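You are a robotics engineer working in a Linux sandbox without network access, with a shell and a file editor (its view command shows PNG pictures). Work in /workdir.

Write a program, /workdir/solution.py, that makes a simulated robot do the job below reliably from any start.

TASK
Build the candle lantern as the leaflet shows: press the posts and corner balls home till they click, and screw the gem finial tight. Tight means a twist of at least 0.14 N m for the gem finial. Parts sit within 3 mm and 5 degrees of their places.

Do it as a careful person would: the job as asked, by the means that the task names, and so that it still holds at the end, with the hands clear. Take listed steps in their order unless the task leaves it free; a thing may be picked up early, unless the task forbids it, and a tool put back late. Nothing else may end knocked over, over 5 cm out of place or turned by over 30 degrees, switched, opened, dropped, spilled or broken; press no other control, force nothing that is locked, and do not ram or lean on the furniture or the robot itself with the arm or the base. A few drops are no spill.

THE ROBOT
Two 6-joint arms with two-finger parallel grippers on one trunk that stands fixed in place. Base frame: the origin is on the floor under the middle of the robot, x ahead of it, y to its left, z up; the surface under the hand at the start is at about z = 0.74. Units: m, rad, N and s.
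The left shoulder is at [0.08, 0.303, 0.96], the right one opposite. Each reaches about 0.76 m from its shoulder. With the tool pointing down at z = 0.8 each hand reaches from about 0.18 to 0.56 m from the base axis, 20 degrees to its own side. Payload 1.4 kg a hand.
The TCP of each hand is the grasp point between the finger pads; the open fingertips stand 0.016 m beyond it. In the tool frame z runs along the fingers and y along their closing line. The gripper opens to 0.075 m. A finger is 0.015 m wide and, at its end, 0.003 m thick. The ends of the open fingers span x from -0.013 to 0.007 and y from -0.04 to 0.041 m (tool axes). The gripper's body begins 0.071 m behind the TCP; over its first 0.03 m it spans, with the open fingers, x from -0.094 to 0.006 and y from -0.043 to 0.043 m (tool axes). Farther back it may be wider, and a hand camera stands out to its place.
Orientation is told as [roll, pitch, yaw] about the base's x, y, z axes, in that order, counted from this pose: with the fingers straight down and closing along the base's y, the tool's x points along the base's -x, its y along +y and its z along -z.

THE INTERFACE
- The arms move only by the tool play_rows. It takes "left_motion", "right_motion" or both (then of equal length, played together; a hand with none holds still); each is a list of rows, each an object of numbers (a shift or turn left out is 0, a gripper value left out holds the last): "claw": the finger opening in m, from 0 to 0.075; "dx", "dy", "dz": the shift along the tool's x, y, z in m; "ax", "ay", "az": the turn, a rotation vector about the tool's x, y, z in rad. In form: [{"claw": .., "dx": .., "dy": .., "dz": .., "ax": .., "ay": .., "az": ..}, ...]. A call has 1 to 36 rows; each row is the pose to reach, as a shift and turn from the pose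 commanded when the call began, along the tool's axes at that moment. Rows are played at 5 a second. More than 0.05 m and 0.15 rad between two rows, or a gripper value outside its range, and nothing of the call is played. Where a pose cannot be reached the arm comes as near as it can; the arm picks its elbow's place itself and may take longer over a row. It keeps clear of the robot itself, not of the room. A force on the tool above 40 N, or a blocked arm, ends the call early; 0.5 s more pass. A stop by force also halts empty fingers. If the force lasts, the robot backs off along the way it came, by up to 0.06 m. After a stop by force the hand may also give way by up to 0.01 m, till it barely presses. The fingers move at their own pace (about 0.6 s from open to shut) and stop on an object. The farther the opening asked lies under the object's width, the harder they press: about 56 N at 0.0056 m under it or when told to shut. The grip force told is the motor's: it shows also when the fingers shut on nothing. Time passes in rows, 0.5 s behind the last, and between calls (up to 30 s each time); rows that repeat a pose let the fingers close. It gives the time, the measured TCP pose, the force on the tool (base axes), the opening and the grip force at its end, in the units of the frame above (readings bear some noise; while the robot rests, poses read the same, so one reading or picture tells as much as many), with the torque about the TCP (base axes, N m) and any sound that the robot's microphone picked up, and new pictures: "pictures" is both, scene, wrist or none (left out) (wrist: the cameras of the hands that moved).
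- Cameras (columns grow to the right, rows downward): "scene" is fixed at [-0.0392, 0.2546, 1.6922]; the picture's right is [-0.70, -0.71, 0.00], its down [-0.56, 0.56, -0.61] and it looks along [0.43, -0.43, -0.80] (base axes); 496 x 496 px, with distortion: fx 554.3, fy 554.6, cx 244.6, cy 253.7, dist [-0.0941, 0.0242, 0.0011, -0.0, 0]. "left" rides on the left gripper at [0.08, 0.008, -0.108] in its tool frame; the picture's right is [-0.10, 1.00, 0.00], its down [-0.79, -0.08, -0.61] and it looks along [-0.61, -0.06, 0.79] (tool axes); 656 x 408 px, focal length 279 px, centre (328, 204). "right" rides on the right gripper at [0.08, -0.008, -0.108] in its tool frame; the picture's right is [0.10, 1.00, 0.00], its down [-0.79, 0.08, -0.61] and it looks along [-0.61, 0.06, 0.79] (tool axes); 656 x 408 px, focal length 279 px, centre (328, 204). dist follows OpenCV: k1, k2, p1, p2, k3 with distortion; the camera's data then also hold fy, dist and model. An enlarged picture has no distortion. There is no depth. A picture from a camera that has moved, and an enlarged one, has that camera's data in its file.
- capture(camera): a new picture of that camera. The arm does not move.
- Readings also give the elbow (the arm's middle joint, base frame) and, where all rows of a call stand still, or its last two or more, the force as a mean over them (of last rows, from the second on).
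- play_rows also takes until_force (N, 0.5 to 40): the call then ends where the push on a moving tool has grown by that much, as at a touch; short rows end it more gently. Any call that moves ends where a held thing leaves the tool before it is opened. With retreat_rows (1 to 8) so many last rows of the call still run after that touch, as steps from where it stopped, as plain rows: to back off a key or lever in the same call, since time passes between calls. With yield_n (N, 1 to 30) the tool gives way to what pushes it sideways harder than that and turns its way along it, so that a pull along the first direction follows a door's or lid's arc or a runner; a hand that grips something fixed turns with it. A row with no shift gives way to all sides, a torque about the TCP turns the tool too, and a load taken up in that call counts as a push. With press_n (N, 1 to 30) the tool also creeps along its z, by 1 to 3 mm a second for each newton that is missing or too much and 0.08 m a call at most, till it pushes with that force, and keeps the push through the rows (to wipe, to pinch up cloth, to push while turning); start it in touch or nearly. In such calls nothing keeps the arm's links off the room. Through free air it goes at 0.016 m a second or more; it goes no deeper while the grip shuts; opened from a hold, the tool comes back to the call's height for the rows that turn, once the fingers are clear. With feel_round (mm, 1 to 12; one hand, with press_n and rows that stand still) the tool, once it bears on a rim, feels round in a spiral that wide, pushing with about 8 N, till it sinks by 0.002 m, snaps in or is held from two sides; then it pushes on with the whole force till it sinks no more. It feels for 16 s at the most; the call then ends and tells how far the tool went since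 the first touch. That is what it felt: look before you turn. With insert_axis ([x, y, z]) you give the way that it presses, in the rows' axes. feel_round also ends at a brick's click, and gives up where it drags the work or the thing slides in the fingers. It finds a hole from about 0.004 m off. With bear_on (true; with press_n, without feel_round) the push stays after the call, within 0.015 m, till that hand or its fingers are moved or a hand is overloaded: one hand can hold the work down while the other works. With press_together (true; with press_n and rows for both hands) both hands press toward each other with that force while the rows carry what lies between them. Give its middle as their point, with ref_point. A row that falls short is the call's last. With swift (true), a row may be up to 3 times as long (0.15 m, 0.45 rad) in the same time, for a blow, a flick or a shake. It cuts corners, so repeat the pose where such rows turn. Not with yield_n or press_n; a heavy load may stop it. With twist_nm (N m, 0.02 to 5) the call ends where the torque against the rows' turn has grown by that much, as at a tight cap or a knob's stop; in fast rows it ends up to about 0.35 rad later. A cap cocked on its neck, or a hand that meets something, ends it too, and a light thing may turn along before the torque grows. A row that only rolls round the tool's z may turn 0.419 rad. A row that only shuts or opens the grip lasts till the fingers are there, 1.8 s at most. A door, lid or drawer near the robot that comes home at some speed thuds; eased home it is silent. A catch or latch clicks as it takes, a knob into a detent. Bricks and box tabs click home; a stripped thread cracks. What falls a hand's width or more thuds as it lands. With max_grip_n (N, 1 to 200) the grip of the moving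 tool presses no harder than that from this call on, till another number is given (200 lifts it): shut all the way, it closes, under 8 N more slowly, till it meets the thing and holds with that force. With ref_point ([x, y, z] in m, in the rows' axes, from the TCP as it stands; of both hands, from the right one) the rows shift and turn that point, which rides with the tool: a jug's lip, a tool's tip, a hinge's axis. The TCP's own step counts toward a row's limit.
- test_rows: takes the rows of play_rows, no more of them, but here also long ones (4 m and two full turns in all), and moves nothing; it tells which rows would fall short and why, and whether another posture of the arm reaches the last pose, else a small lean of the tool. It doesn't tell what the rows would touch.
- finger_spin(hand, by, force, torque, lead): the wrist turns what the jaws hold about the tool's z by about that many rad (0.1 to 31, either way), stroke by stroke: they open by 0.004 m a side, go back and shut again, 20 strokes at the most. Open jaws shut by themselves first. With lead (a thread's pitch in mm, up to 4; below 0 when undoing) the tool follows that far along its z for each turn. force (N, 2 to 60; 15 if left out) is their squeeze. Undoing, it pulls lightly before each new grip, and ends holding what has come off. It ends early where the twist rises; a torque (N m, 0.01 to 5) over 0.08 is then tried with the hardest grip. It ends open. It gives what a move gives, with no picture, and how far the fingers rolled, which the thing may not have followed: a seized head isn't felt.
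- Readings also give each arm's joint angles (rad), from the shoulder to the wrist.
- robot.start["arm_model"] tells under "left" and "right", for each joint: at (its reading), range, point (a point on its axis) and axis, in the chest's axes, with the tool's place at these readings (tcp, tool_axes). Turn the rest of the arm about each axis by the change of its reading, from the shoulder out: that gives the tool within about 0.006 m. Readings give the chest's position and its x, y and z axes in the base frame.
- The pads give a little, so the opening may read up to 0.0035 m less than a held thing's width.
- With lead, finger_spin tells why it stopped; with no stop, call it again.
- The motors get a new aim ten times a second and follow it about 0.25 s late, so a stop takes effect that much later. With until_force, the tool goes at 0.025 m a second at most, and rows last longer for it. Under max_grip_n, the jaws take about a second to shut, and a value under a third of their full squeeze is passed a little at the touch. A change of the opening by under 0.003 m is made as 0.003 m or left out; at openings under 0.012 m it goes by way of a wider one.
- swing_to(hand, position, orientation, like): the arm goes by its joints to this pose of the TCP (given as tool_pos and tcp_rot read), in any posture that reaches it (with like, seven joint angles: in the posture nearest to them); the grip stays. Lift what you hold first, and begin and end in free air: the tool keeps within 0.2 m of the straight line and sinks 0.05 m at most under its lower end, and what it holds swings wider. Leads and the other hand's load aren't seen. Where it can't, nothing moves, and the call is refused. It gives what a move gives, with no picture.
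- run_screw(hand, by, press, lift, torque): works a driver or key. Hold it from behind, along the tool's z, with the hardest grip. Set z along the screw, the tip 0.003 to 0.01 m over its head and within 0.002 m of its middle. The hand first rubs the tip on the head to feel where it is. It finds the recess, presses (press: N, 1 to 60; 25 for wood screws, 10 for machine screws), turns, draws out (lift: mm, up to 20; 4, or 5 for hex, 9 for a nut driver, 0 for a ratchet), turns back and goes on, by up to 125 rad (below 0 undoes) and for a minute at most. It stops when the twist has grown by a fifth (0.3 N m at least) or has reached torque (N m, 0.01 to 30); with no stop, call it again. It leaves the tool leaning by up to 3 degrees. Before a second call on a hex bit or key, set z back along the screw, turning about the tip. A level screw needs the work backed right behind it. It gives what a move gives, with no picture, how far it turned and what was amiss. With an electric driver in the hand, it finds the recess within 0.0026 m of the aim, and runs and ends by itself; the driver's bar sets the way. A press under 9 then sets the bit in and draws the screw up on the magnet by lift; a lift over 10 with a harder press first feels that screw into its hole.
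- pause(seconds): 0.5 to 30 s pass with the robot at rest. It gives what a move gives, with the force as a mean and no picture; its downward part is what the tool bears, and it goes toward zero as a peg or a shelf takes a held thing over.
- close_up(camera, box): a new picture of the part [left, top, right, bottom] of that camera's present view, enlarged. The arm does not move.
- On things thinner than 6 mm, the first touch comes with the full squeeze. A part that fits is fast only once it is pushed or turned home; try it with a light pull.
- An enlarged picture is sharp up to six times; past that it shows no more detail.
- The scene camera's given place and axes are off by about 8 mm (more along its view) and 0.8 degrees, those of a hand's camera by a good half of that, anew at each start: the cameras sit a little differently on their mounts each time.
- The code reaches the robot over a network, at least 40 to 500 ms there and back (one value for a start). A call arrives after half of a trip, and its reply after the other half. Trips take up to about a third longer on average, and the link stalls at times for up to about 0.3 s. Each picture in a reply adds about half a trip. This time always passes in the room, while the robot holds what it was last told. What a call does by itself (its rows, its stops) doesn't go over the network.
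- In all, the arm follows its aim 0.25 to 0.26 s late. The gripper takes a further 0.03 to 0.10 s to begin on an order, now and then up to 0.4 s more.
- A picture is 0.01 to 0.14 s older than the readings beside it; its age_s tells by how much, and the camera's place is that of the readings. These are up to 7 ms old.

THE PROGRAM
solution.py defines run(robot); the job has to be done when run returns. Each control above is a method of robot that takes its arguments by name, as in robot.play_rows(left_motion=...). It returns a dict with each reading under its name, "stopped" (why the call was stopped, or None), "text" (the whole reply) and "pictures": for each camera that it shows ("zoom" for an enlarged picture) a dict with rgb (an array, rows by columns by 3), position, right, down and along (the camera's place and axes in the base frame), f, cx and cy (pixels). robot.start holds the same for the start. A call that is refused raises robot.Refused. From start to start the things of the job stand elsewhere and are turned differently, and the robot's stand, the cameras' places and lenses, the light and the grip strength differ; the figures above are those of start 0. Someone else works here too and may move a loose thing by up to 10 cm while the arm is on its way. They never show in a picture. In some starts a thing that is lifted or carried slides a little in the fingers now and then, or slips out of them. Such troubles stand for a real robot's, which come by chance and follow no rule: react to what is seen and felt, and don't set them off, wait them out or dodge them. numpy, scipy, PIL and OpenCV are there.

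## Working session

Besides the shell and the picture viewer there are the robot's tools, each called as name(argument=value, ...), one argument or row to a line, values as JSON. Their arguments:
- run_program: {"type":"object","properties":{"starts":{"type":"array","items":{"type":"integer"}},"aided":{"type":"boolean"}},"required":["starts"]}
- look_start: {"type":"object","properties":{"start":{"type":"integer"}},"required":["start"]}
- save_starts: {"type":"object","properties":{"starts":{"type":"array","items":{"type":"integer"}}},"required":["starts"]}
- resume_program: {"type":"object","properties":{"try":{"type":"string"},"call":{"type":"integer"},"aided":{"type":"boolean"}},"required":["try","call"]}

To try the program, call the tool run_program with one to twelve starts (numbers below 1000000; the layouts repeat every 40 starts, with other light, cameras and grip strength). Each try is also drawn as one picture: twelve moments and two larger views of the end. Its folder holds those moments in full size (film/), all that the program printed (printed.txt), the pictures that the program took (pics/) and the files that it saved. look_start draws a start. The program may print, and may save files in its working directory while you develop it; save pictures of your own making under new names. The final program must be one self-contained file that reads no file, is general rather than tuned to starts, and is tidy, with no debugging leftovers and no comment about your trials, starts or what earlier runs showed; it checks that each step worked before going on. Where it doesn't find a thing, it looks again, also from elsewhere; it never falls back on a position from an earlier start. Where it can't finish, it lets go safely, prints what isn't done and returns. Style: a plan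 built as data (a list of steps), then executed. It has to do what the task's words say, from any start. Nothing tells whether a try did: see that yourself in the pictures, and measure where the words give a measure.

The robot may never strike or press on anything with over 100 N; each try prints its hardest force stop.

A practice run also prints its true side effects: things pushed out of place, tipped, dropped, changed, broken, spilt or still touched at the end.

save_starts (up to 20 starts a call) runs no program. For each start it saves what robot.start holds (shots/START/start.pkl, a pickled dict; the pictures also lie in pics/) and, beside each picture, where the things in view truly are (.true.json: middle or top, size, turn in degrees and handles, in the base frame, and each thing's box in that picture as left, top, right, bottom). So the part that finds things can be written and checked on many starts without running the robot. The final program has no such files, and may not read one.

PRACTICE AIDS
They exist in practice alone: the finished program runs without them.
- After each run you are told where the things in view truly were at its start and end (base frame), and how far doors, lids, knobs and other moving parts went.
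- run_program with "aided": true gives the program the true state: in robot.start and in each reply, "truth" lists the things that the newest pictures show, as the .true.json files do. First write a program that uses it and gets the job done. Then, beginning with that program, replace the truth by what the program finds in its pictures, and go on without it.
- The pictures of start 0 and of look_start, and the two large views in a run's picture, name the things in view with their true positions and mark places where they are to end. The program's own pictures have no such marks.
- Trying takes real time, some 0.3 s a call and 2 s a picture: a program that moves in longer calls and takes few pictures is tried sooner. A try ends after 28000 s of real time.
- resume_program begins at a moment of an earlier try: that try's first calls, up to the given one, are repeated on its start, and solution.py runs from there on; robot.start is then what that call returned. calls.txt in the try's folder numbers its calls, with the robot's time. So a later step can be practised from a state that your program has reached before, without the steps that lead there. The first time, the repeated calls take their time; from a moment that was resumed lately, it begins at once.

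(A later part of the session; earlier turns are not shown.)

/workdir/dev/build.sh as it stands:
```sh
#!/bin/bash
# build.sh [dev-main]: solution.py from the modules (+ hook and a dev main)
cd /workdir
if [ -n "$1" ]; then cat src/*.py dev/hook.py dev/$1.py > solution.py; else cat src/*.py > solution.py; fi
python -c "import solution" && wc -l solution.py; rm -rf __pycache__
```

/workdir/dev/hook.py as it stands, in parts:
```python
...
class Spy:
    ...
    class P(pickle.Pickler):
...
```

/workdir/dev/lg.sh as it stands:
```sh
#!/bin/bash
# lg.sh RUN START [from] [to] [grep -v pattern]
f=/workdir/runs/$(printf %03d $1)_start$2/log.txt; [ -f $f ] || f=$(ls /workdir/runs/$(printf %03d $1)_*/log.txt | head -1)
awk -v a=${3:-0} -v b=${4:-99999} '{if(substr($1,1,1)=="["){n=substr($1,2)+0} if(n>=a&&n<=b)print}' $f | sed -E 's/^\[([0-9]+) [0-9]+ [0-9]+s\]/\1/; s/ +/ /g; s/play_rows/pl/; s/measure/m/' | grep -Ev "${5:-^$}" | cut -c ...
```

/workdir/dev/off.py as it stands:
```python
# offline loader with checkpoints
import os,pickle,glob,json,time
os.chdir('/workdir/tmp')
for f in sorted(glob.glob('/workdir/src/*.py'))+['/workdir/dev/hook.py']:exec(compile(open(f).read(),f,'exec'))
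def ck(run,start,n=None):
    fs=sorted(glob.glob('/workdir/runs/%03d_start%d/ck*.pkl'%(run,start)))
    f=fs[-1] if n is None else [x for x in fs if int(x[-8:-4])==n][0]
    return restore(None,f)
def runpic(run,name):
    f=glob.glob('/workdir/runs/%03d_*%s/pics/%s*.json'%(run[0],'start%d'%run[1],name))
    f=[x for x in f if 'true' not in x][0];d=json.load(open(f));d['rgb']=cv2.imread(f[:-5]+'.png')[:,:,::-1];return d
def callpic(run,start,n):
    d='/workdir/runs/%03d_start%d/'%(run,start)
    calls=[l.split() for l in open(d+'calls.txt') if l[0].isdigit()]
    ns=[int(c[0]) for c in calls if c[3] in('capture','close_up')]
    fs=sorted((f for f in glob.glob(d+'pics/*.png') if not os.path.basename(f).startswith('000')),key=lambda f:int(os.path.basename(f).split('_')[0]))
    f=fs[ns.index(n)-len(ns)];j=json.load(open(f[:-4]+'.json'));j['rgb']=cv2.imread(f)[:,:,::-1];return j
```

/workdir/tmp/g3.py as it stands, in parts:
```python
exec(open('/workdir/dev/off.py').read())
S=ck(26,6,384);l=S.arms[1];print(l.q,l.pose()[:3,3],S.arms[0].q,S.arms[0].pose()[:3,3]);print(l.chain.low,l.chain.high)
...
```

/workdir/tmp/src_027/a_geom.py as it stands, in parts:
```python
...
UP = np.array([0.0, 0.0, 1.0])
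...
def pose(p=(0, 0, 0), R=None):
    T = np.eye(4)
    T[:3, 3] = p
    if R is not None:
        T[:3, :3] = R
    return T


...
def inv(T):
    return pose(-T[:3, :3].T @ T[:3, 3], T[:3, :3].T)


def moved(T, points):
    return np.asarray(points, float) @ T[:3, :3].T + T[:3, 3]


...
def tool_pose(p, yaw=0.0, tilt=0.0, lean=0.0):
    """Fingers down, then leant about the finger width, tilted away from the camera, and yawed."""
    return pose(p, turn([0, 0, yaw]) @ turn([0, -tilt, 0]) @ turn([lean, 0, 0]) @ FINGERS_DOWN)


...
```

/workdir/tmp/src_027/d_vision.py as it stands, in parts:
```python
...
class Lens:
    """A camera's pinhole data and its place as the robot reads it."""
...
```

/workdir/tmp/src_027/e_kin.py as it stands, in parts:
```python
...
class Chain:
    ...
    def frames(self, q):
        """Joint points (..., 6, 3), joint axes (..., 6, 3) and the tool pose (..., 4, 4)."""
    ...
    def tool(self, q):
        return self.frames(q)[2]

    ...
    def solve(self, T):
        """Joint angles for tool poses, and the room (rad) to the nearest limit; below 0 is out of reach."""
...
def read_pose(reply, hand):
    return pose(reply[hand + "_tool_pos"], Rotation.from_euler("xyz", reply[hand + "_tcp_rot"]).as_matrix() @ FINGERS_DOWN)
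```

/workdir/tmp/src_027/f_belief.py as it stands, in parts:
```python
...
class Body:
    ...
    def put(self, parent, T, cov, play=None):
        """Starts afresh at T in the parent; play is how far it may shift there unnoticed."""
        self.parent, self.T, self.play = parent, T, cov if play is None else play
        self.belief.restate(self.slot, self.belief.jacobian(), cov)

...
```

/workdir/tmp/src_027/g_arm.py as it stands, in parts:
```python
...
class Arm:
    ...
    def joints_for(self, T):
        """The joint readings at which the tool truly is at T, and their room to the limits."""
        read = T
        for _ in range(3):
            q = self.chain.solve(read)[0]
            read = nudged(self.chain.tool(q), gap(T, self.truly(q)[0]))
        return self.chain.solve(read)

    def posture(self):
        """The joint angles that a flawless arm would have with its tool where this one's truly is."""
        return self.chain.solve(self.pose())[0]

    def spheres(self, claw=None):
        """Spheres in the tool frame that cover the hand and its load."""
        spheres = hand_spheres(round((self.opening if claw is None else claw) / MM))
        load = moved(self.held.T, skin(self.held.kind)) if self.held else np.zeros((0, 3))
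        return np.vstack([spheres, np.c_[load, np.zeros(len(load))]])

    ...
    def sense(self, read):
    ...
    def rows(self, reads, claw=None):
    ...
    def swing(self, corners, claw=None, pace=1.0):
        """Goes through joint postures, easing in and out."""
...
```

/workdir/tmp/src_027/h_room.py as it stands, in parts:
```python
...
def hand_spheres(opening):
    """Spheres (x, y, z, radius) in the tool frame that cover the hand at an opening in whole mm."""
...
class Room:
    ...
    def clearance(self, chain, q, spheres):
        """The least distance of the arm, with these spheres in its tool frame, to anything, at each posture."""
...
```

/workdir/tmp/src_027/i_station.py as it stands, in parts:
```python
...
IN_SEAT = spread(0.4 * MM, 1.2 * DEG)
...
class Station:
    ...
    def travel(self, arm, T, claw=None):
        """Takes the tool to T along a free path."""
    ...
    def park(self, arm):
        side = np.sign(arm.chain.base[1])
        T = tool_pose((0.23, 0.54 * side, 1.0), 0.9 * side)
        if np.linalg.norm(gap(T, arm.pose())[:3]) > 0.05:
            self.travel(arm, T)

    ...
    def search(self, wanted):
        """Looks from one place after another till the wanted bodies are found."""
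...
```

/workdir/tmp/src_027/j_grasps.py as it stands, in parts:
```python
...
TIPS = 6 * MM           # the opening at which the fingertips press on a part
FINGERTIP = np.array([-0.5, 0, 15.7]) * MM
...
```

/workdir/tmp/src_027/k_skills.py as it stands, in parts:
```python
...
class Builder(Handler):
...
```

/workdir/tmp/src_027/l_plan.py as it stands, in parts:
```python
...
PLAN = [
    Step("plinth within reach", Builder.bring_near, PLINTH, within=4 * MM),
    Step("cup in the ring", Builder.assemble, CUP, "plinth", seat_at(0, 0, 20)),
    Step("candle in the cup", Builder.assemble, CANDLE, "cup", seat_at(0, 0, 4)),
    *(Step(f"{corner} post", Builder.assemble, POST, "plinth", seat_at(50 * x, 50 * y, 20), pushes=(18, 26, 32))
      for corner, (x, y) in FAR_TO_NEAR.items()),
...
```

View /workdir/tmp/a.png

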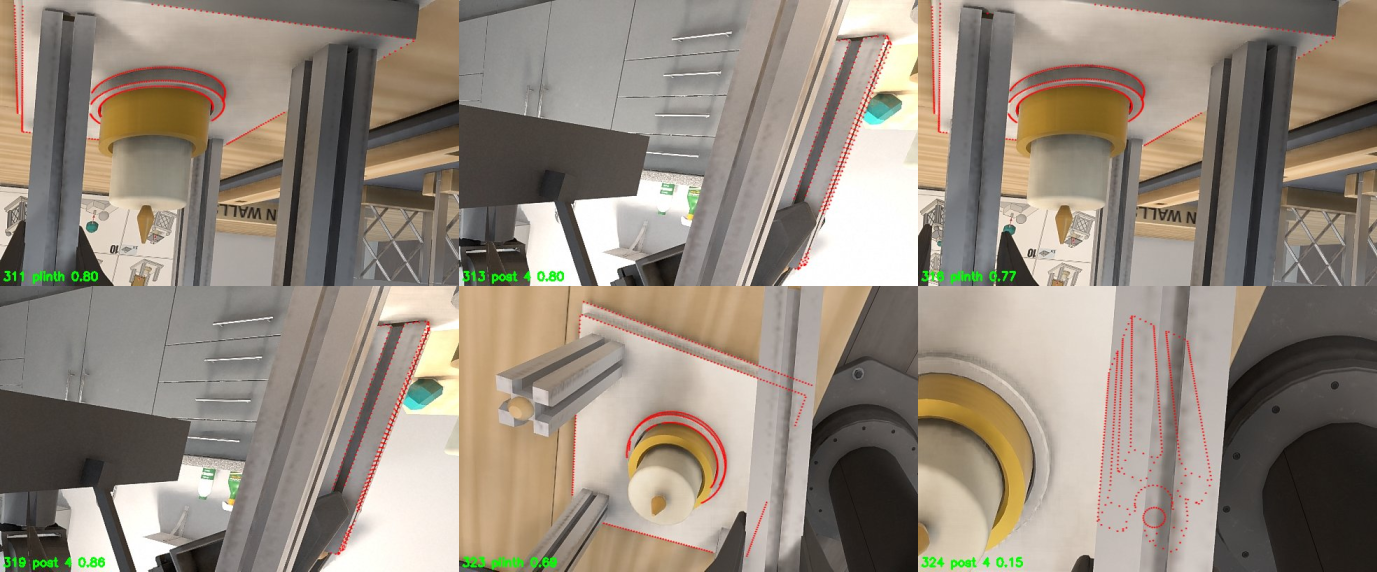

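```bash
cd /workdir; cat > tmp/g6.py <<'E'
exec(open('/workdir/dev/off.py').read())
def log(*a):print('    ',*a)
S=ck(27,12,235);r,l=S.arms
l.sense(l.chain.tool(l.joints_for(tool_pose((0.23,0.54,1.0),0.9))[0]))
def at(n):r.sense(Lens(callpic(27,12,n)).read_pose@inv(r.camera.mount));return r.pose(),r.posture()
S.bodies['post 4'].put(S.plinth,PLAN[6].seat,IN_SEAT);P=S.bodies['post 4'].pose();print('post',P[:3,3])
for n in(261,268,274,311,317,323):T,q=at(n);print(n,T[:3,3]-P[:3,3],T[:3,2],r.q,r.chain.solve(r.read)[1])
T1,q1=at(323);T0,q0=at(317);r.opening=.025
room=S.room(r);sp=r.spheres(TIPS)
path=room.path(r.chain,q0,q1,sp,S.rng);print(path)
for a,b in zip([q0]+path,path):
  for q in np.linspace(a,b,12):print((moved(r.chain.tool(q),FINGERTIP)-P[:3,3])*1e3,room.clearance(r.chain,q[None],sp)*1e3)
E
python tmp/g6.py;  W=150 dev/lg.sh 27 12 255 272 ' m '
```

```text
post [ 0.33 -0.25  0.76]
261 [-0.01  0.    0.1 ] [ 0.75  0.04 -0.66] [ 0.29 -0.35  2.84 -0.17  0.16  0.18] 0.2188621920728413
268 [-0.    0.    0.09] [ 0.77  0.04 -0.63] [ 0.3  -0.28  2.87 -0.3   0.17  0.16] 0.18583383991890168
274 [-0.    0.    0.09] [ 0.77  0.04 -0.63] [ 0.3  -0.28  2.87 -0.3   0.17  0.16] 0.18596795890891737
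311 [-0.01 -0.    0.08] [ 0.81  0.04 -0.58] [ 0.31 -0.27  2.96 -0.46  0.2   0.17] 0.0903501006297378
317 [-0.01 -0.    0.09] [ 0.81  0.04 -0.58] [ 0.32 -0.3   2.97 -0.43  0.19  0.17] 0.08875663098012732
323 [-0.   -0.    0.16] [ 0.   -0.01 -1.  ] [ 0.37  0.08  2.01  1.08 -0.01 -1.47] 0.45312519184402444
[array([ 0.31, -0.64,  2.77,  0.08,  0.21,  0.15]), array([ 0.36,  0.05,  2.03,  1.06,  0.01, -1.48])]
[ 3.62  0.09 77.55] [-35.72]
[ 5.28  0.61 83.17] [-30.1]
[ 6.63  1.04 88.99] [-24.01]
[ 7.67  1.37 94.99] [-18.]
[  8.39   1.59 101.17] [-10.08]
[  8.77   1.71 107.49] [-3.75]
[  8.81   1.73 113.95] [1.]
[  8.51   1.63 120.52] [7.]
[  7.84   1.42 127.18] [7.13]
[  6.81   1.09 133.92] [13.87]
[  5.4    0.65 140.72] [20.67]
[  3.62   0.09 147.55] [21.]
[  3.62   0.09 147.55] [21.]
[  1.21  -2.45 143.69] [21.]
[ -0.95  -4.98 141.06] [21.]
[ -2.67  -7.29 139.48] [21.]
[ -3.86  -9.17 138.75] [21.]
[ -4.49 -10.48 138.62] [21.]
[ -4.59 -11.06 138.87] [21.]
[ -4.23 -10.83 139.29] [21.]
[ -3.55  -9.69 139.7 ] [21.]
[ -2.73  -7.61 139.95] [21.]
[ -1.95  -4.6  139.95] [21.]
[ -1.42  -0.66 139.67] [21.]
255 pl r 4 [13.8 -0.33 6.94 0.13 0.91 -0.82] F[-0. -0. 2.] T[-0.03 0.03 -0.03] w17.3 
257 ALIGN [-0.54 -1.56 6.15 0.02 0.24 -0.28] doubt 0.68
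258 pl r 4 [ 0.17 1.53 0.91 -0.16 -0.3 -0.2 ] F[-1. -1. 2.] T[0. 0.05 0.01] w17.3 
259 pl r 4 [-0.58 -0.06 0.73 0.01 -0.19 0.01] F[-2. 1. 1.] T[ 0.04 0.02 -0.04] w17.3 
261 ALIGN [-0.02 0.86 6.02 0.04 -0.08 -0.04] doubt 0.62
262 pl r 4 [11.78 -0.82 10.22 -0.05 0.19 -0.15] F[-8. 1. 8.] T[-0.09 0.41 -0.11] w17.3 
263 pl r 13 [-9.05 0.03 -0.1 0.22 -1.55 -0.14] F[1. 1. 3.] T[ 0. -0.01 0. ] w17.3 
263 DOWN [ 9.39 0.19 8.43 -0.27 -2.03 0.18]
266 pl r 3 [ -7.21 0.54 -12.48 -0.25 -4.2 -0.19] F[-0. 1. 1.] T[-0.01 -0.03 0.02] w17.3 
268 ALIGN [-0.19 -0.14 -1.12 -0.44 4.35 -0.15] doubt 0.68
269 pl r 6 [-1.4 0.15 -8.93 -0.22 -4.33 -0.02] F[ 2. 0. -0.] T[ 0.05 -0.15 0.01] w17.3 
270 pl r 6 [-0.45 0.01 -8.18 -0.21 -4.33 -0.01] F[ 2. -0. -0.] T[ 0.02 -0.13 0.01] w17.3 
271 pl r 6 [-0.45 0.01 -8.18 -0.21 -4.33 -0.01] F[ 2. -1. 0.] T[ 0.05 -0.1 -0.01] w17.3 
272 pl r 6 [-0.45 0.01 -8.18 -0.21 -4.33 -0.01] F[ 2. -1. -1.] T[ 0.07 -0.16 0.03] w17.3 
```

```bash
cd /workdir; cat > dev/m5.py <<'E'
def run(robot):
    S=Builder(robot);r,l=S.arms;S.park(l);rng=np.random.default_rng(1);out=[]
    S.travel(r,tool_pose((0.33,-0.25,1.0)))
    while len(out)<700:
        T=pose(rng.uniform((0.08,-0.6,0.78),(0.38,0.15,1.12)),Rotation.random(1,rng).as_matrix()[0])
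        q,room=r.chain.solve(T)
        if T[2,2]>0.3 or room<0.03:continue
        way=np.linspace(r.q,q,21)[1:]
        try:text=robot.test_rows(right_motion=r.rows(r.chain.tool(way)))['text']
        except robot.Refused as e:text='REF '+str(e)
        out.append((way,text))
    pickle.dump((out,r.q,r.chain.base),open('self.pkl','wb'))
    T=tool_pose((0.15,-0.3,0.95));q=r.chain.solve(T)[0];r.swing([q]);print(r.reply['text'],r.q,q)
    print({k:v for k,v in r.reply.items() if k not in('text','pictures')})
E
dev/build.sh m5
```

```text
2479 solution.py
```

run_program(
  starts=[0],
)

```text
start 0: the program ran to its end; ended at 155 s after 707 calls; force stops 0; side effects: none; picture: runs/028_start0/film.png
truly, at the start (base frame, m): lantern plinth middle [0.487, -0.206, 0.753], turned -164.0 degrees; mirror pane middle [0.289, 0.076, 0.797], turned -88.0 degrees; lattice pane middle [0.357, 0.078, 0.797], turned -88.0 degrees; lattice pane middle [0.425, 0.081, 0.797], turned -88.0 degrees; lattice pane middle [0.493, 0.084, 0.797], turned -88.0 degrees; candle cup middle [0.275, -0.359, 0.76], turned 64.0 degrees; battery candle middle [0.289, -0.499, 0.781], turned -176.0 degrees; top frame middle [0.437, -0.395, 0.759], turned -15.0 degrees; lantern roof middle [0.483, -0.562, 0.774], turned -90.0 degrees; grooved post middle [0.296, -0.044, 0.808], turned -88.0 degrees; grooved post middle [0.364, -0.041, 0.808], turned -88.0 degrees; grooved post middle [0.432, -0.038, 0.808], turned -88.0 degrees; grooved post middle [0.5, -0.035, 0.808], turned -88.0 degrees; gem finial middle [0.298, -0.585, 0.76], turned -90.0 degrees; corner ball middle [0.246, -0.549, 0.751], turned 23.0 degrees; corner ball middle [0.358, -0.52, 0.758], turned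 5.0 degrees
truly, at the end (base frame, m): lantern plinth middle [0.487, -0.206, 0.753], turned -164.0 degrees; mirror pane middle [0.289, 0.076, 0.797], turned -88.0 degrees; lattice pane middle [0.357, 0.078, 0.797], turned -88.0 degrees; lattice pane middle [0.425, 0.081, 0.797], turned -88.0 degrees; lattice pane middle [0.493, 0.084, 0.797], turned -88.0 degrees; candle cup middle [0.275, -0.359, 0.76], turned 64.0 degrees; battery candle middle [0.289, -0.499, 0.781], turned -176.0 degrees; top frame middle [0.437, -0.395, 0.759], turned -15.0 degrees; lantern roof middle [0.483, -0.562, 0.774], turned -90.0 degrees; grooved post middle [0.296, -0.044, 0.808], turned -88.0 degrees; grooved post middle [0.364, -0.041, 0.808], turned -88.0 degrees; grooved post middle [0.432, -0.038, 0.808], turned -88.0 degrees; grooved post middle [0.5, -0.035, 0.808], turned -88.0 degrees; gem finial middle [0.298, -0.585, 0.76], turned -90.0 degrees; corner ball middle [0.246, -0.549, 0.751], turned 23.0 degrees; corner ball middle [0.358, -0.52, 0.758], turned 5.0 degrees
t: 155.0
left_tool_pos: [0.2325, 0.5424, 1.0081]
left_tcp_rot: [0.013, -0.04, 0.901]
left_force: [-0.4, -0.7, 0.1]
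left_torque: [0.0, 0.01, 0.0]
left_opening: 0.0145
left_finger_force: 0.0
left_joint angles: [-0.941, 0.236, 0.0, 1.443, 1.422, 1.581, -0.04]
left_elbow: [0.1079, 0.366, 1.2171]
right_tool_pos: [0.1571, -0.2964, 0.9575]
right_tcp_rot: [-0.002, -0.016, -0.003]
right_force: [1.4, 0.9, 0.6]
right_torque: [-0.03, 0.0, -0.03]
right_opening: 0.0136
right_finger_force: 0.1
right_joint angles: [0.026, -0.536, 0.0, 2.302, 1.36, 1.573, 0.03]
right_elbow: [-0.055, -0.3029, 1.187]
right hand out of reach, approached as far as the arm can: row 8 (row 8: the arm would meet the robot's body; short by 0.008 m and 0.0 rad)
right joints allow a turn about the tool's z of: [1.92, -2.094]
chest position: [-0.0001, 0.0001, 0.9602]
chest axes: [[1.0, 0.0, 0.0], [0.0, 1.0, 0.0], [0.0, 0.0, 1.0]] [ 0.03 -0.53  2.3   1.36  0.    0.03] [-0.   -0.55  2.34  1.35 -0.   -0.  ]
{'stopped': None, 't': 155.0, 'left_tool_pos': [0.2325, 0.5424, 1.0081], 'left_tcp_rot': [0.013, -0.04, 0.901], 'left_force': [-0.4, -0.7, 0.1], 'left_torque': [0.0, 0.01, 0.0], 'left_opening': 0.0145, 'left_finger_force': 0.0, 'left_joint angles': [-0.941, 0.236, 0.0, 1.443, 1.422, 1.581, -0.04], 'left_elbow': [0.1079, 0.366, 1.2171], 'right_tool_pos': [0.1571, -0.2964, 0.9575], 'right_tcp_rot': [-0.002, -0.016, -0.003], 'right_force': [1.4, 0.9, 0.6], 'right_torque': [-0.03, 0.0, -0.03], 'right_opening': 0.0136, 'right_finger_force': 0.1, 'right_joint angles': [0.026, -0.536, 0.0, 2.302, 1.36, 1.573, 0.03], 'right_elbow': [-0.055, -0.3029, 1.187], 'right hand out of reach, approached as far as the arm can': "row 8 (row 8: the arm would meet the robot's body; short by 0.008 m and 0.0 rad)", "right joints allow a turn about the tool's z of": [1.92, -2.094], 'chest position': [-0.0001, 0.0001, 0.9602], 'chest axes': [[1.0, 0.0,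 0.0], [0.0, 1.0, 0.0], [0.0, 0.0, 1.0]]}
```

```bash
cd /workdir; cat > tmp/g7.py <<'E'
exec(open('/workdir/dev/off.py').read())
out,q0,base=pickle.load(open('/workdir/runs/028_start0/self.pkl','rb'));S=ck(26,0,4);ch=S.arms[0].chain;print(base,ch.offset,ch.upper,ch.fore,ch.link,ch.hand)
C=collections.Counter();bad=[];good=[];lim=[]
for way,t in out:
    m=re.search(r'\(row (\d+): ([^;]*);',t)
    if not m:C['ok']+=1;good+=list(way);continue
    k=int(m[1])-1;C[m[2]]+=1;good+=list(way[:k])
    (bad if 'body' in m[2] or 'meet' in m[2] else lim).append(way[k])
print(C);bad=np.array(bad);good=np.array(good);print(np.array(lim)[:12])
pickle.dump((good,bad),open('/workdir/tmp/selfgb.pkl','wb'))
print(good.min(0),good.max(0))
import matplotlib;matplotlib.use('Agg');import matplotlib.pyplot as plt
f,ax=plt.subplots(2,3,figsize=(15,9))
for q,c,s in((good,'g',2),(bad,'r',12)):
    P,_,T=ch.frames(q);w=P[:,4];t=T[:,:3,3];b=(T@np.array([-.044,0,-.07,1]))[:,:3]
    for k,p in enumerate((w,b,t)):
        ax[0,k].scatter(np.hypot(*(p-base)[:,:2].T),p[:,2],c=c,s=s);ax[1,k].scatter(p[:,0],p[:,1],c=c,s=s)
plt.tight_layout();plt.savefig('/workdir/tmp/a.png',dpi=80)
E
python tmp/g7.py
```

```text
[ 0.06 -0.3   0.96] 0.019961212388028948 0.26403948568348645 0.25225770553146637 0.07400000000000007 [ 0.04 -0.    0.17]
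Counter({'ok': 562, "the arm would meet the robot's body": 138})
[]
[-2.26 -1.5   0.68 -1.5  -1.48 -2.01] [1.39 1.46 3.01 1.5  1.5  2.02]Traceback (most recent call last):
  File "/workdir/tmp/g7.py", line 12, in <module>
    import matplotlib;matplotlib.use('Agg');import matplotlib.pyplot as plt
    ^^^^^^^^^^^^^^^^^
ModuleNotFoundError: No module named 'matplotlib'
```

```bash
cd /workdir; cat > tmp/g8.py <<'E'
exec(open('/workdir/dev/off.py').read())
good,bad=pickle.load(open('/workdir/tmp/selfgb.pkl','rb'));S=ck(26,0,4);ch=S.arms[0].chain;base=ch.base
sp=hand_spheres(14)[:-4]
def feats(q):
    P,_,T=ch.frames(q);pts=sp[:,:3]@T[:,:3,:3].transpose(0,2,1)+T[:,None,:3,3];r=sp[:,3]
    limbs=P[:,4:5]+(P[:,3:4]-P[:,4:5])*np.array([0,.5,1])[:,None];limbs=np.concatenate([limbs,P[:,3:4]+(P[:,2:3]-P[:,3:4])*np.array([.2])[:,None]],1)
    pts=np.concatenate([pts,limbs],1);r=np.r_[r,[.035]*4]
    lo,hi=np.array([-.08,-.442,.7]),np.array([.152,.442,.862])
    dS=(np.linalg.norm(np.maximum(np.maximum(lo-pts,pts-hi),0),axis=-1)-r).min(1)
    def seg(a,b):
        d=b-a;t=np.clip(((pts-a[:,None])*d[:,None]).sum(-1)/(d*d).sum(-1)[:,None],0,1);return (np.linalg.norm(pts-a[:,None]-t[...,None]*d[:,None],axis=-1)-r).min(1)
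    B=np.tile(base,(len(q),1));dB=seg(B-UP*.1,B);dU=seg(P[:,1],P[:,2]);dM=seg(B*[0,0,1]-UP*.1,B*[0,0,1]+UP*.7)
    return np.c_[dS,dB,dU,dM]*1e3,T,P
G,_,_=feats(good);Bd,T,P=feats(bad)
print(np.percentile(G,[0,.1,.5,1,5],axis=0))
for f,q,t,p in sorted(zip(Bd.tolist(),bad,T,P),key=lambda e:e[0][0]):
    if f[0]>12:print(np.round(f),q,t[:3,3],p[4])
print(np.sort(Bd[:,0]).round())
E
python tmp/g8.py
```

```text
[[-12.77  49.02  38.3   69.96]
 [ -1.26  68.72  48.93  95.64]
 [  6.34  88.7   64.52 121.69]
 [ 13.05 101.87  74.86 140.16]
 [ 49.22 144.56 112.75 203.41]]
[ 15. 176. 110. 154.] [ 0.99  0.48  2.58 -0.43  0.93  0.26] [ 0.32 -0.14  0.78] [ 0.2  -0.08  0.89]
[ 17.  94.  93. 260.] [0.52 0.42 2.42 1.17 0.7  0.11] [ 0.18 -0.35  0.89] [ 0.23 -0.2   0.94]
[ 22.  59.  39. 287.] [-0.15 -0.75  2.6   1.11  0.1   1.  ] [ 0.17 -0.3   0.9 ] [ 0.16 -0.32  1.07]
[ 26. 140. 163. 265.] [0.61 1.12 2.   1.3  0.72 0.86] [ 0.19 -0.31  0.8 ] [ 0.26 -0.16  0.81]
[ 27. 128.  74. 422.] [-1.02  0.42  2.81 -0.9  -0.7   0.17] [ 0.3  -0.48  0.78] [ 0.18 -0.49  0.9 ]
[ 28. 131. 113. 305.] [0.22 0.49 2.56 0.55 0.89 0.61] [ 0.19 -0.39  0.79] [ 0.25 -0.26  0.89]
[ 29.  51.  43. 303.] [-2.09 -0.73  2.76  1.06 -0.59  1.72] [ 0.12 -0.46  0.92] [ 0.01 -0.38  1.03]
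[ 29.  46.  32. 246.] [-0.58 -1.31  2.93  0.87  0.39 -1.6 ] [ 0.12 -0.46  0.91] [ 0.11 -0.33  1.02]
[ 32.  45.  28. 176.] [ 1.04 -0.5   2.51  1.44 -0.07 -1.45] [ 0.12 -0.26  0.91] [ 0.12 -0.2   1.07]
[ 33. 187. 164. 434.] [-1.05  0.96  1.97  1.25 -0.9  -1.06] [ 0.23 -0.38  0.8 ] [ 0.2  -0.54  0.85]
[ 35. 127. 135. 293.] [0.34 0.54 2.38 1.07 1.03 0.45] [ 0.21 -0.39  0.87] [ 0.26 -0.23  0.91]
[ 35. 102.  87. 310.] [-0.31 -0.21  2.39  1.25 -0.44 -0.5 ] [ 0.17 -0.28  0.91] [ 0.23 -0.35  1.06]
[ 36. 131. 114. 266.] [-0.14  0.01  2.4   1.15 -0.76 -0.51] [ 0.18 -0.22  0.91] [ 0.26 -0.33  1.02]
[ 38.  69.  60. 198.] [ 0.8  -0.04  2.46  1.38  0.56  0.67] [ 0.14 -0.31  0.92] [ 0.18 -0.18  1.02]
[ 40. 119. 106. 332.] [0.16 0.27 2.35 1.36 0.84 0.74] [ 0.16 -0.39  0.92] [ 0.27 -0.27  0.98]
[ 41. 156.  98. 188.] [ 0.9   0.02  2.66 -0.07  0.29  0.2 ] [ 0.26 -0.11  0.81] [ 0.2  -0.12  0.97]
[ 50. 135. 122. 346.] [-0.39 -0.04  2.49  0.81 -0.43  0.1 ] [ 0.22 -0.29  0.86] [ 0.25 -0.38  1.  ]
[ 50. 155. 118. 239.] [ 0.01  0.04  2.52  0.74 -1.08 -0.14] [ 0.2  -0.16  0.9 ] [ 0.26 -0.3   0.98]
[ 56.  52.  34. 166.] [ 1.04 -0.33  2.49  1.42  0.47 -0.18] [ 0.15 -0.31  0.94] [ 0.13 -0.18  1.06]
[ 57. 203. 129. 128.] [ 1.13  0.34  2.43 -0.36  0.75  0.37] [ 0.3  -0.02  0.82] [ 0.19 -0.03  0.95]
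[ 58.  45.  29. 266.] [ 0.35 -0.52  2.51  1.42  0.31 -0.6 ] [ 0.13 -0.35  0.94] [ 0.17 -0.26  1.07]
[ 61. 146. 121. 234.] [ 0.64 -0.37  2.5   0.8   0.28  0.25] [ 0.22 -0.23  0.89] [ 0.2  -0.19  1.06]
[ 62. 120. 101. 295.] [ 0.05 -0.53  2.42  1.05 -0.07 -0.17] [ 0.2  -0.29  0.92] [ 0.21 -0.29  1.09]
[ 62. 160. 120. 248.] [ 0.42 -0.41  2.5   0.71 -0.22  0.07] [ 0.22 -0.18  0.89] [ 0.22 -0.23  1.06]
[ 64.  48.  30. 213.] [ 0.78 -0.72  2.6   1.23  0.5  -1.82] [ 0.22 -0.3   0.94] [ 0.13 -0.23  1.07]
[ 66. 207. 131. 215.] [ 0.77  0.46  2.42 -0.47 -0.68  0.8 ] [0.23 0.04 0.82] [ 0.28 -0.08  0.92]
[ 66. 170. 108. 190.] [0.83 0.17 2.6  0.12 0.81 0.2 ] [ 0.29 -0.22  0.81] [ 0.21 -0.13  0.94]
[ 67. 185. 117. 186.] [ 0.95  0.44  2.53 -0.87  0.25  1.07] [0.31 0.05 0.83] [ 0.23 -0.06  0.93]
[ 71. 116.  98. 250.] [ 0.53 -0.65  2.39  1.13  0.13  0.05] [ 0.19 -0.25  0.95] [ 0.17 -0.23  1.12]
[ 74.  59.  44. 311.] [-1.76 -0.73  2.42  1.39 -0.27  0.23] [ 0.1  -0.37  0.95] [ 0.04 -0.4   1.11]
[ 75. 206. 162. 506.] [-2.03  0.68  2.04  1.32 -1.18 -1.34] [ 0.1  -0.54  0.86] [-0.07 -0.55  0.92]
[ 79. 260. 166. 161.] [1.09 0.52 1.87 1.1  0.89 1.45] [ 0.28 -0.1   0.85] [ 0.22 -0.    0.98]
[ 83. 121. 105. 298.] [-0.85 -0.79  2.41  1.06 -0.17 -0.24] [ 0.17 -0.4   0.96] [ 0.13 -0.38  1.13]
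[ 95. 121. 106. 260.] [ 0.34 -0.49  2.44  1.14  0.84  0.77] [ 0.21 -0.36  0.95] [ 0.2  -0.25  1.09]
[ 97. 128. 111. 319.] [-0.25 -0.52  2.4   1.13  0.85  0.17] [ 0.15 -0.45  0.98] [ 0.2  -0.34  1.1 ]
[101. 138. 120. 320.] [ 0.13 -0.09  2.34  1.27  1.02  0.32] [ 0.2  -0.42  0.97] [ 0.26 -0.27  1.05]
[-30. -30. -18. -18. -18. -18. -18. -18. -18. -16. -15. -14. -13. -12. -11. -10. -10. -10.  -9.  -9.  -8.  -8.  -8.  -8.  -6.  -6.  -6.  -5.  -5.  -3.  -3.  -2.  -2.  -2.   0.   0.   0.   0.   0.
   0.   0.   0.   0.   0.   0.   0.   0.   0.   0.   0.   0.   0.   0.   0.   0.   0.   0.   0.   0.   0.   0.   0.   0.   0.   0.   0.   0.   0.   0.   0.   0.   0.   0.   0.   0.   1.   1.   1.
   1.   2.   2.   3.   3.   3.   4.   5.   5.   5.   5.   6.   6.   6.   6.   6.   7.   7.   7.   8.   8.   8.   8.   9.  15.  17.  22.  26.  27.  28.  29.  29.  32.  33.  35.  35.  36.  38.  40.
  41.  50.  50.  56.  57.  58.  61.  62.  62.  64.  66.  66.  67.  71.  74.  75.  79.  83.  95.  97. 101.]
```

```bash
cd /workdir; sed -i 's/sp=hand_spheres(14)\[:-4\]/sp=hand_spheres(14)/' tmp/g8.py; cat >> tmp/g8.py <<'E'
for s,u,m in((8,30,0),(10,35,0),(12,45,0),(15,50,0)):
    f=lambda F:(F[:,0]<s)|(F[:,2]<u)|(F[:,1]<u+12)
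    print(s,u,f(G).mean(),f(Bd).mean())
print(feats(np.array([[0.32,-0.3,2.97,-0.43,0.19,0.17],[ 0.3,-0.28,2.87,-0.3,0.17,0.16],[0.29,-0.35,2.84,-0.17,0.16,0.18]]))[0])
E
python tmp/g8.py
```

```text
[[-24.    46.64  26.86  40.18]
 [ -9.86  60.04  35.76  83.69]
 [  0.26  74.21  50.   109.19]
 [  8.21  84.26  59.15 123.95]
 [ 40.71 121.92  88.04 179.21]]
[ 17.  70.  21. 260.] [0.52 0.42 2.42 1.17 0.7  0.11] [ 0.18 -0.35  0.89] [ 0.23 -0.2   0.94]
[ 22.  59.  39. 216.] [-0.15 -0.75  2.6   1.11  0.1   1.  ] [ 0.17 -0.3   0.9 ] [ 0.16 -0.32  1.07]
[ 29.  51.  43. 303.] [-2.09 -0.73  2.76  1.06 -0.59  1.72] [ 0.12 -0.46  0.92] [ 0.01 -0.38  1.03]
[ 29.  46.  32. 246.] [-0.58 -1.31  2.93  0.87  0.39 -1.6 ] [ 0.12 -0.46  0.91] [ 0.11 -0.33  1.02]
[ 32.  45.  28. 176.] [ 1.04 -0.5   2.51  1.44 -0.07 -1.45] [ 0.12 -0.26  0.91] [ 0.12 -0.2   1.07]
[ 35.  57.  35. 293.] [0.34 0.54 2.38 1.07 1.03 0.45] [ 0.21 -0.39  0.87] [ 0.26 -0.23  0.91]
[ 35.  59.  29. 310.] [-0.31 -0.21  2.39  1.25 -0.44 -0.5 ] [ 0.17 -0.28  0.91] [ 0.23 -0.35  1.06]
[ 36.  47.  23. 266.] [-0.14  0.01  2.4   1.15 -0.76 -0.51] [ 0.18 -0.22  0.91] [ 0.26 -0.33  1.02]
[ 38.  52.  20. 198.] [ 0.8  -0.04  2.46  1.38  0.56  0.67] [ 0.14 -0.31  0.92] [ 0.18 -0.18  1.02]
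[ 40.  54.  23. 276.] [0.16 0.27 2.35 1.36 0.84 0.74] [ 0.16 -0.39  0.92] [ 0.27 -0.27  0.98]
[ 50.  56.  38. 302.] [-0.39 -0.04  2.49  0.81 -0.43  0.1 ] [ 0.22 -0.29  0.86] [ 0.25 -0.38  1.  ]
[ 50.  57.  40. 239.] [ 0.01  0.04  2.52  0.74 -1.08 -0.14] [ 0.2  -0.16  0.9 ] [ 0.26 -0.3   0.98]
[ 56.  52.  29. 166.] [ 1.04 -0.33  2.49  1.42  0.47 -0.18] [ 0.15 -0.31  0.94] [ 0.13 -0.18  1.06]
[ 58.  45.  29. 266.] [ 0.35 -0.52  2.51  1.42  0.31 -0.6 ] [ 0.13 -0.35  0.94] [ 0.17 -0.26  1.07]
[ 61.  50.  31. 234.] [ 0.64 -0.37  2.5   0.8   0.28  0.25] [ 0.22 -0.23  0.89] [ 0.2  -0.19  1.06]
[ 62.  46.  24. 295.] [ 0.05 -0.53  2.42  1.05 -0.07 -0.17] [ 0.2  -0.29  0.92] [ 0.21 -0.29  1.09]
[ 62.  57.  38. 248.] [ 0.42 -0.41  2.5   0.71 -0.22  0.07] [ 0.22 -0.18  0.89] [ 0.22 -0.23  1.06]
[ 64.  48.  30. 213.] [ 0.78 -0.72  2.6   1.23  0.5  -1.82] [ 0.22 -0.3   0.94] [ 0.13 -0.23  1.07]
[ 71.  49.  20. 250.] [ 0.53 -0.65  2.39  1.13  0.13  0.05] [ 0.19 -0.25  0.95] [ 0.17 -0.23  1.12]
[ 74.  59.  32. 280.] [-1.76 -0.73  2.42  1.39 -0.27  0.23] [ 0.1  -0.37  0.95] [ 0.04 -0.4   1.11]
[ 83.  46.  29. 298.] [-0.85 -0.79  2.41  1.06 -0.17 -0.24] [ 0.17 -0.4   0.96] [ 0.13 -0.38  1.13]
[ 91.  45.  27. 260.] [ 0.34 -0.49  2.44  1.14  0.84  0.77] [ 0.21 -0.36  0.95] [ 0.2  -0.25  1.09]
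[ 97.  57.  27. 319.] [-0.25 -0.52  2.4   1.13  0.85  0.17] [ 0.15 -0.45  0.98] [ 0.2  -0.34  1.1 ]
[101.  75.  30. 316.] [ 0.13 -0.09  2.34  1.27  1.02  0.32] [ 0.2  -0.42  0.97] [ 0.26 -0.27  1.05]
[-30. -30. -24. -24. -24. -24. -24. -24. -24. -24. -24. -23. -22. -18. -18. -18. -18. -18. -18. -18. -18. -16. -15. -13. -12. -12. -12. -11. -10. -10. -10.  -9.  -9.  -8.  -8.  -8.  -7.  -6.  -6.
  -5.  -5.  -3.  -3.  -3.  -2.  -2.  -2.   0.   0.   0.   0.   0.   0.   0.   0.   0.   0.   0.   0.   0.   0.   0.   0.   0.   0.   0.   0.   0.   0.   0.   0.   0.   0.   0.   0.   0.   0.   0.
   0.   0.   0.   0.   0.   0.   0.   1.   1.   1.   1.   1.   2.   2.   3.   3.   3.   3.   4.   5.   5.   5.   5.   6.   6.   6.   6.   7.   7.   7.   7.   8.   8.   8.   8.   9.  17.  22.  29.
  29.  32.  35.  35.  36.  38.  40.  50.  50.  56.  58.  61.  62.  62.  64.  71.  74.  83.  91.  97. 101.]
8 30 0.01005811354492624 0.9130434782608695
10 35 0.012814781701683802 0.9637681159420289
12 45 0.01676352257487707 1.0
15 50 0.021457308895842648 1.0
[[  5.22  88.01  45.76 270.68]
 [ 16.07 109.02  63.82 274.91]
 [ 10.79 112.74  69.05 275.  ]]
```

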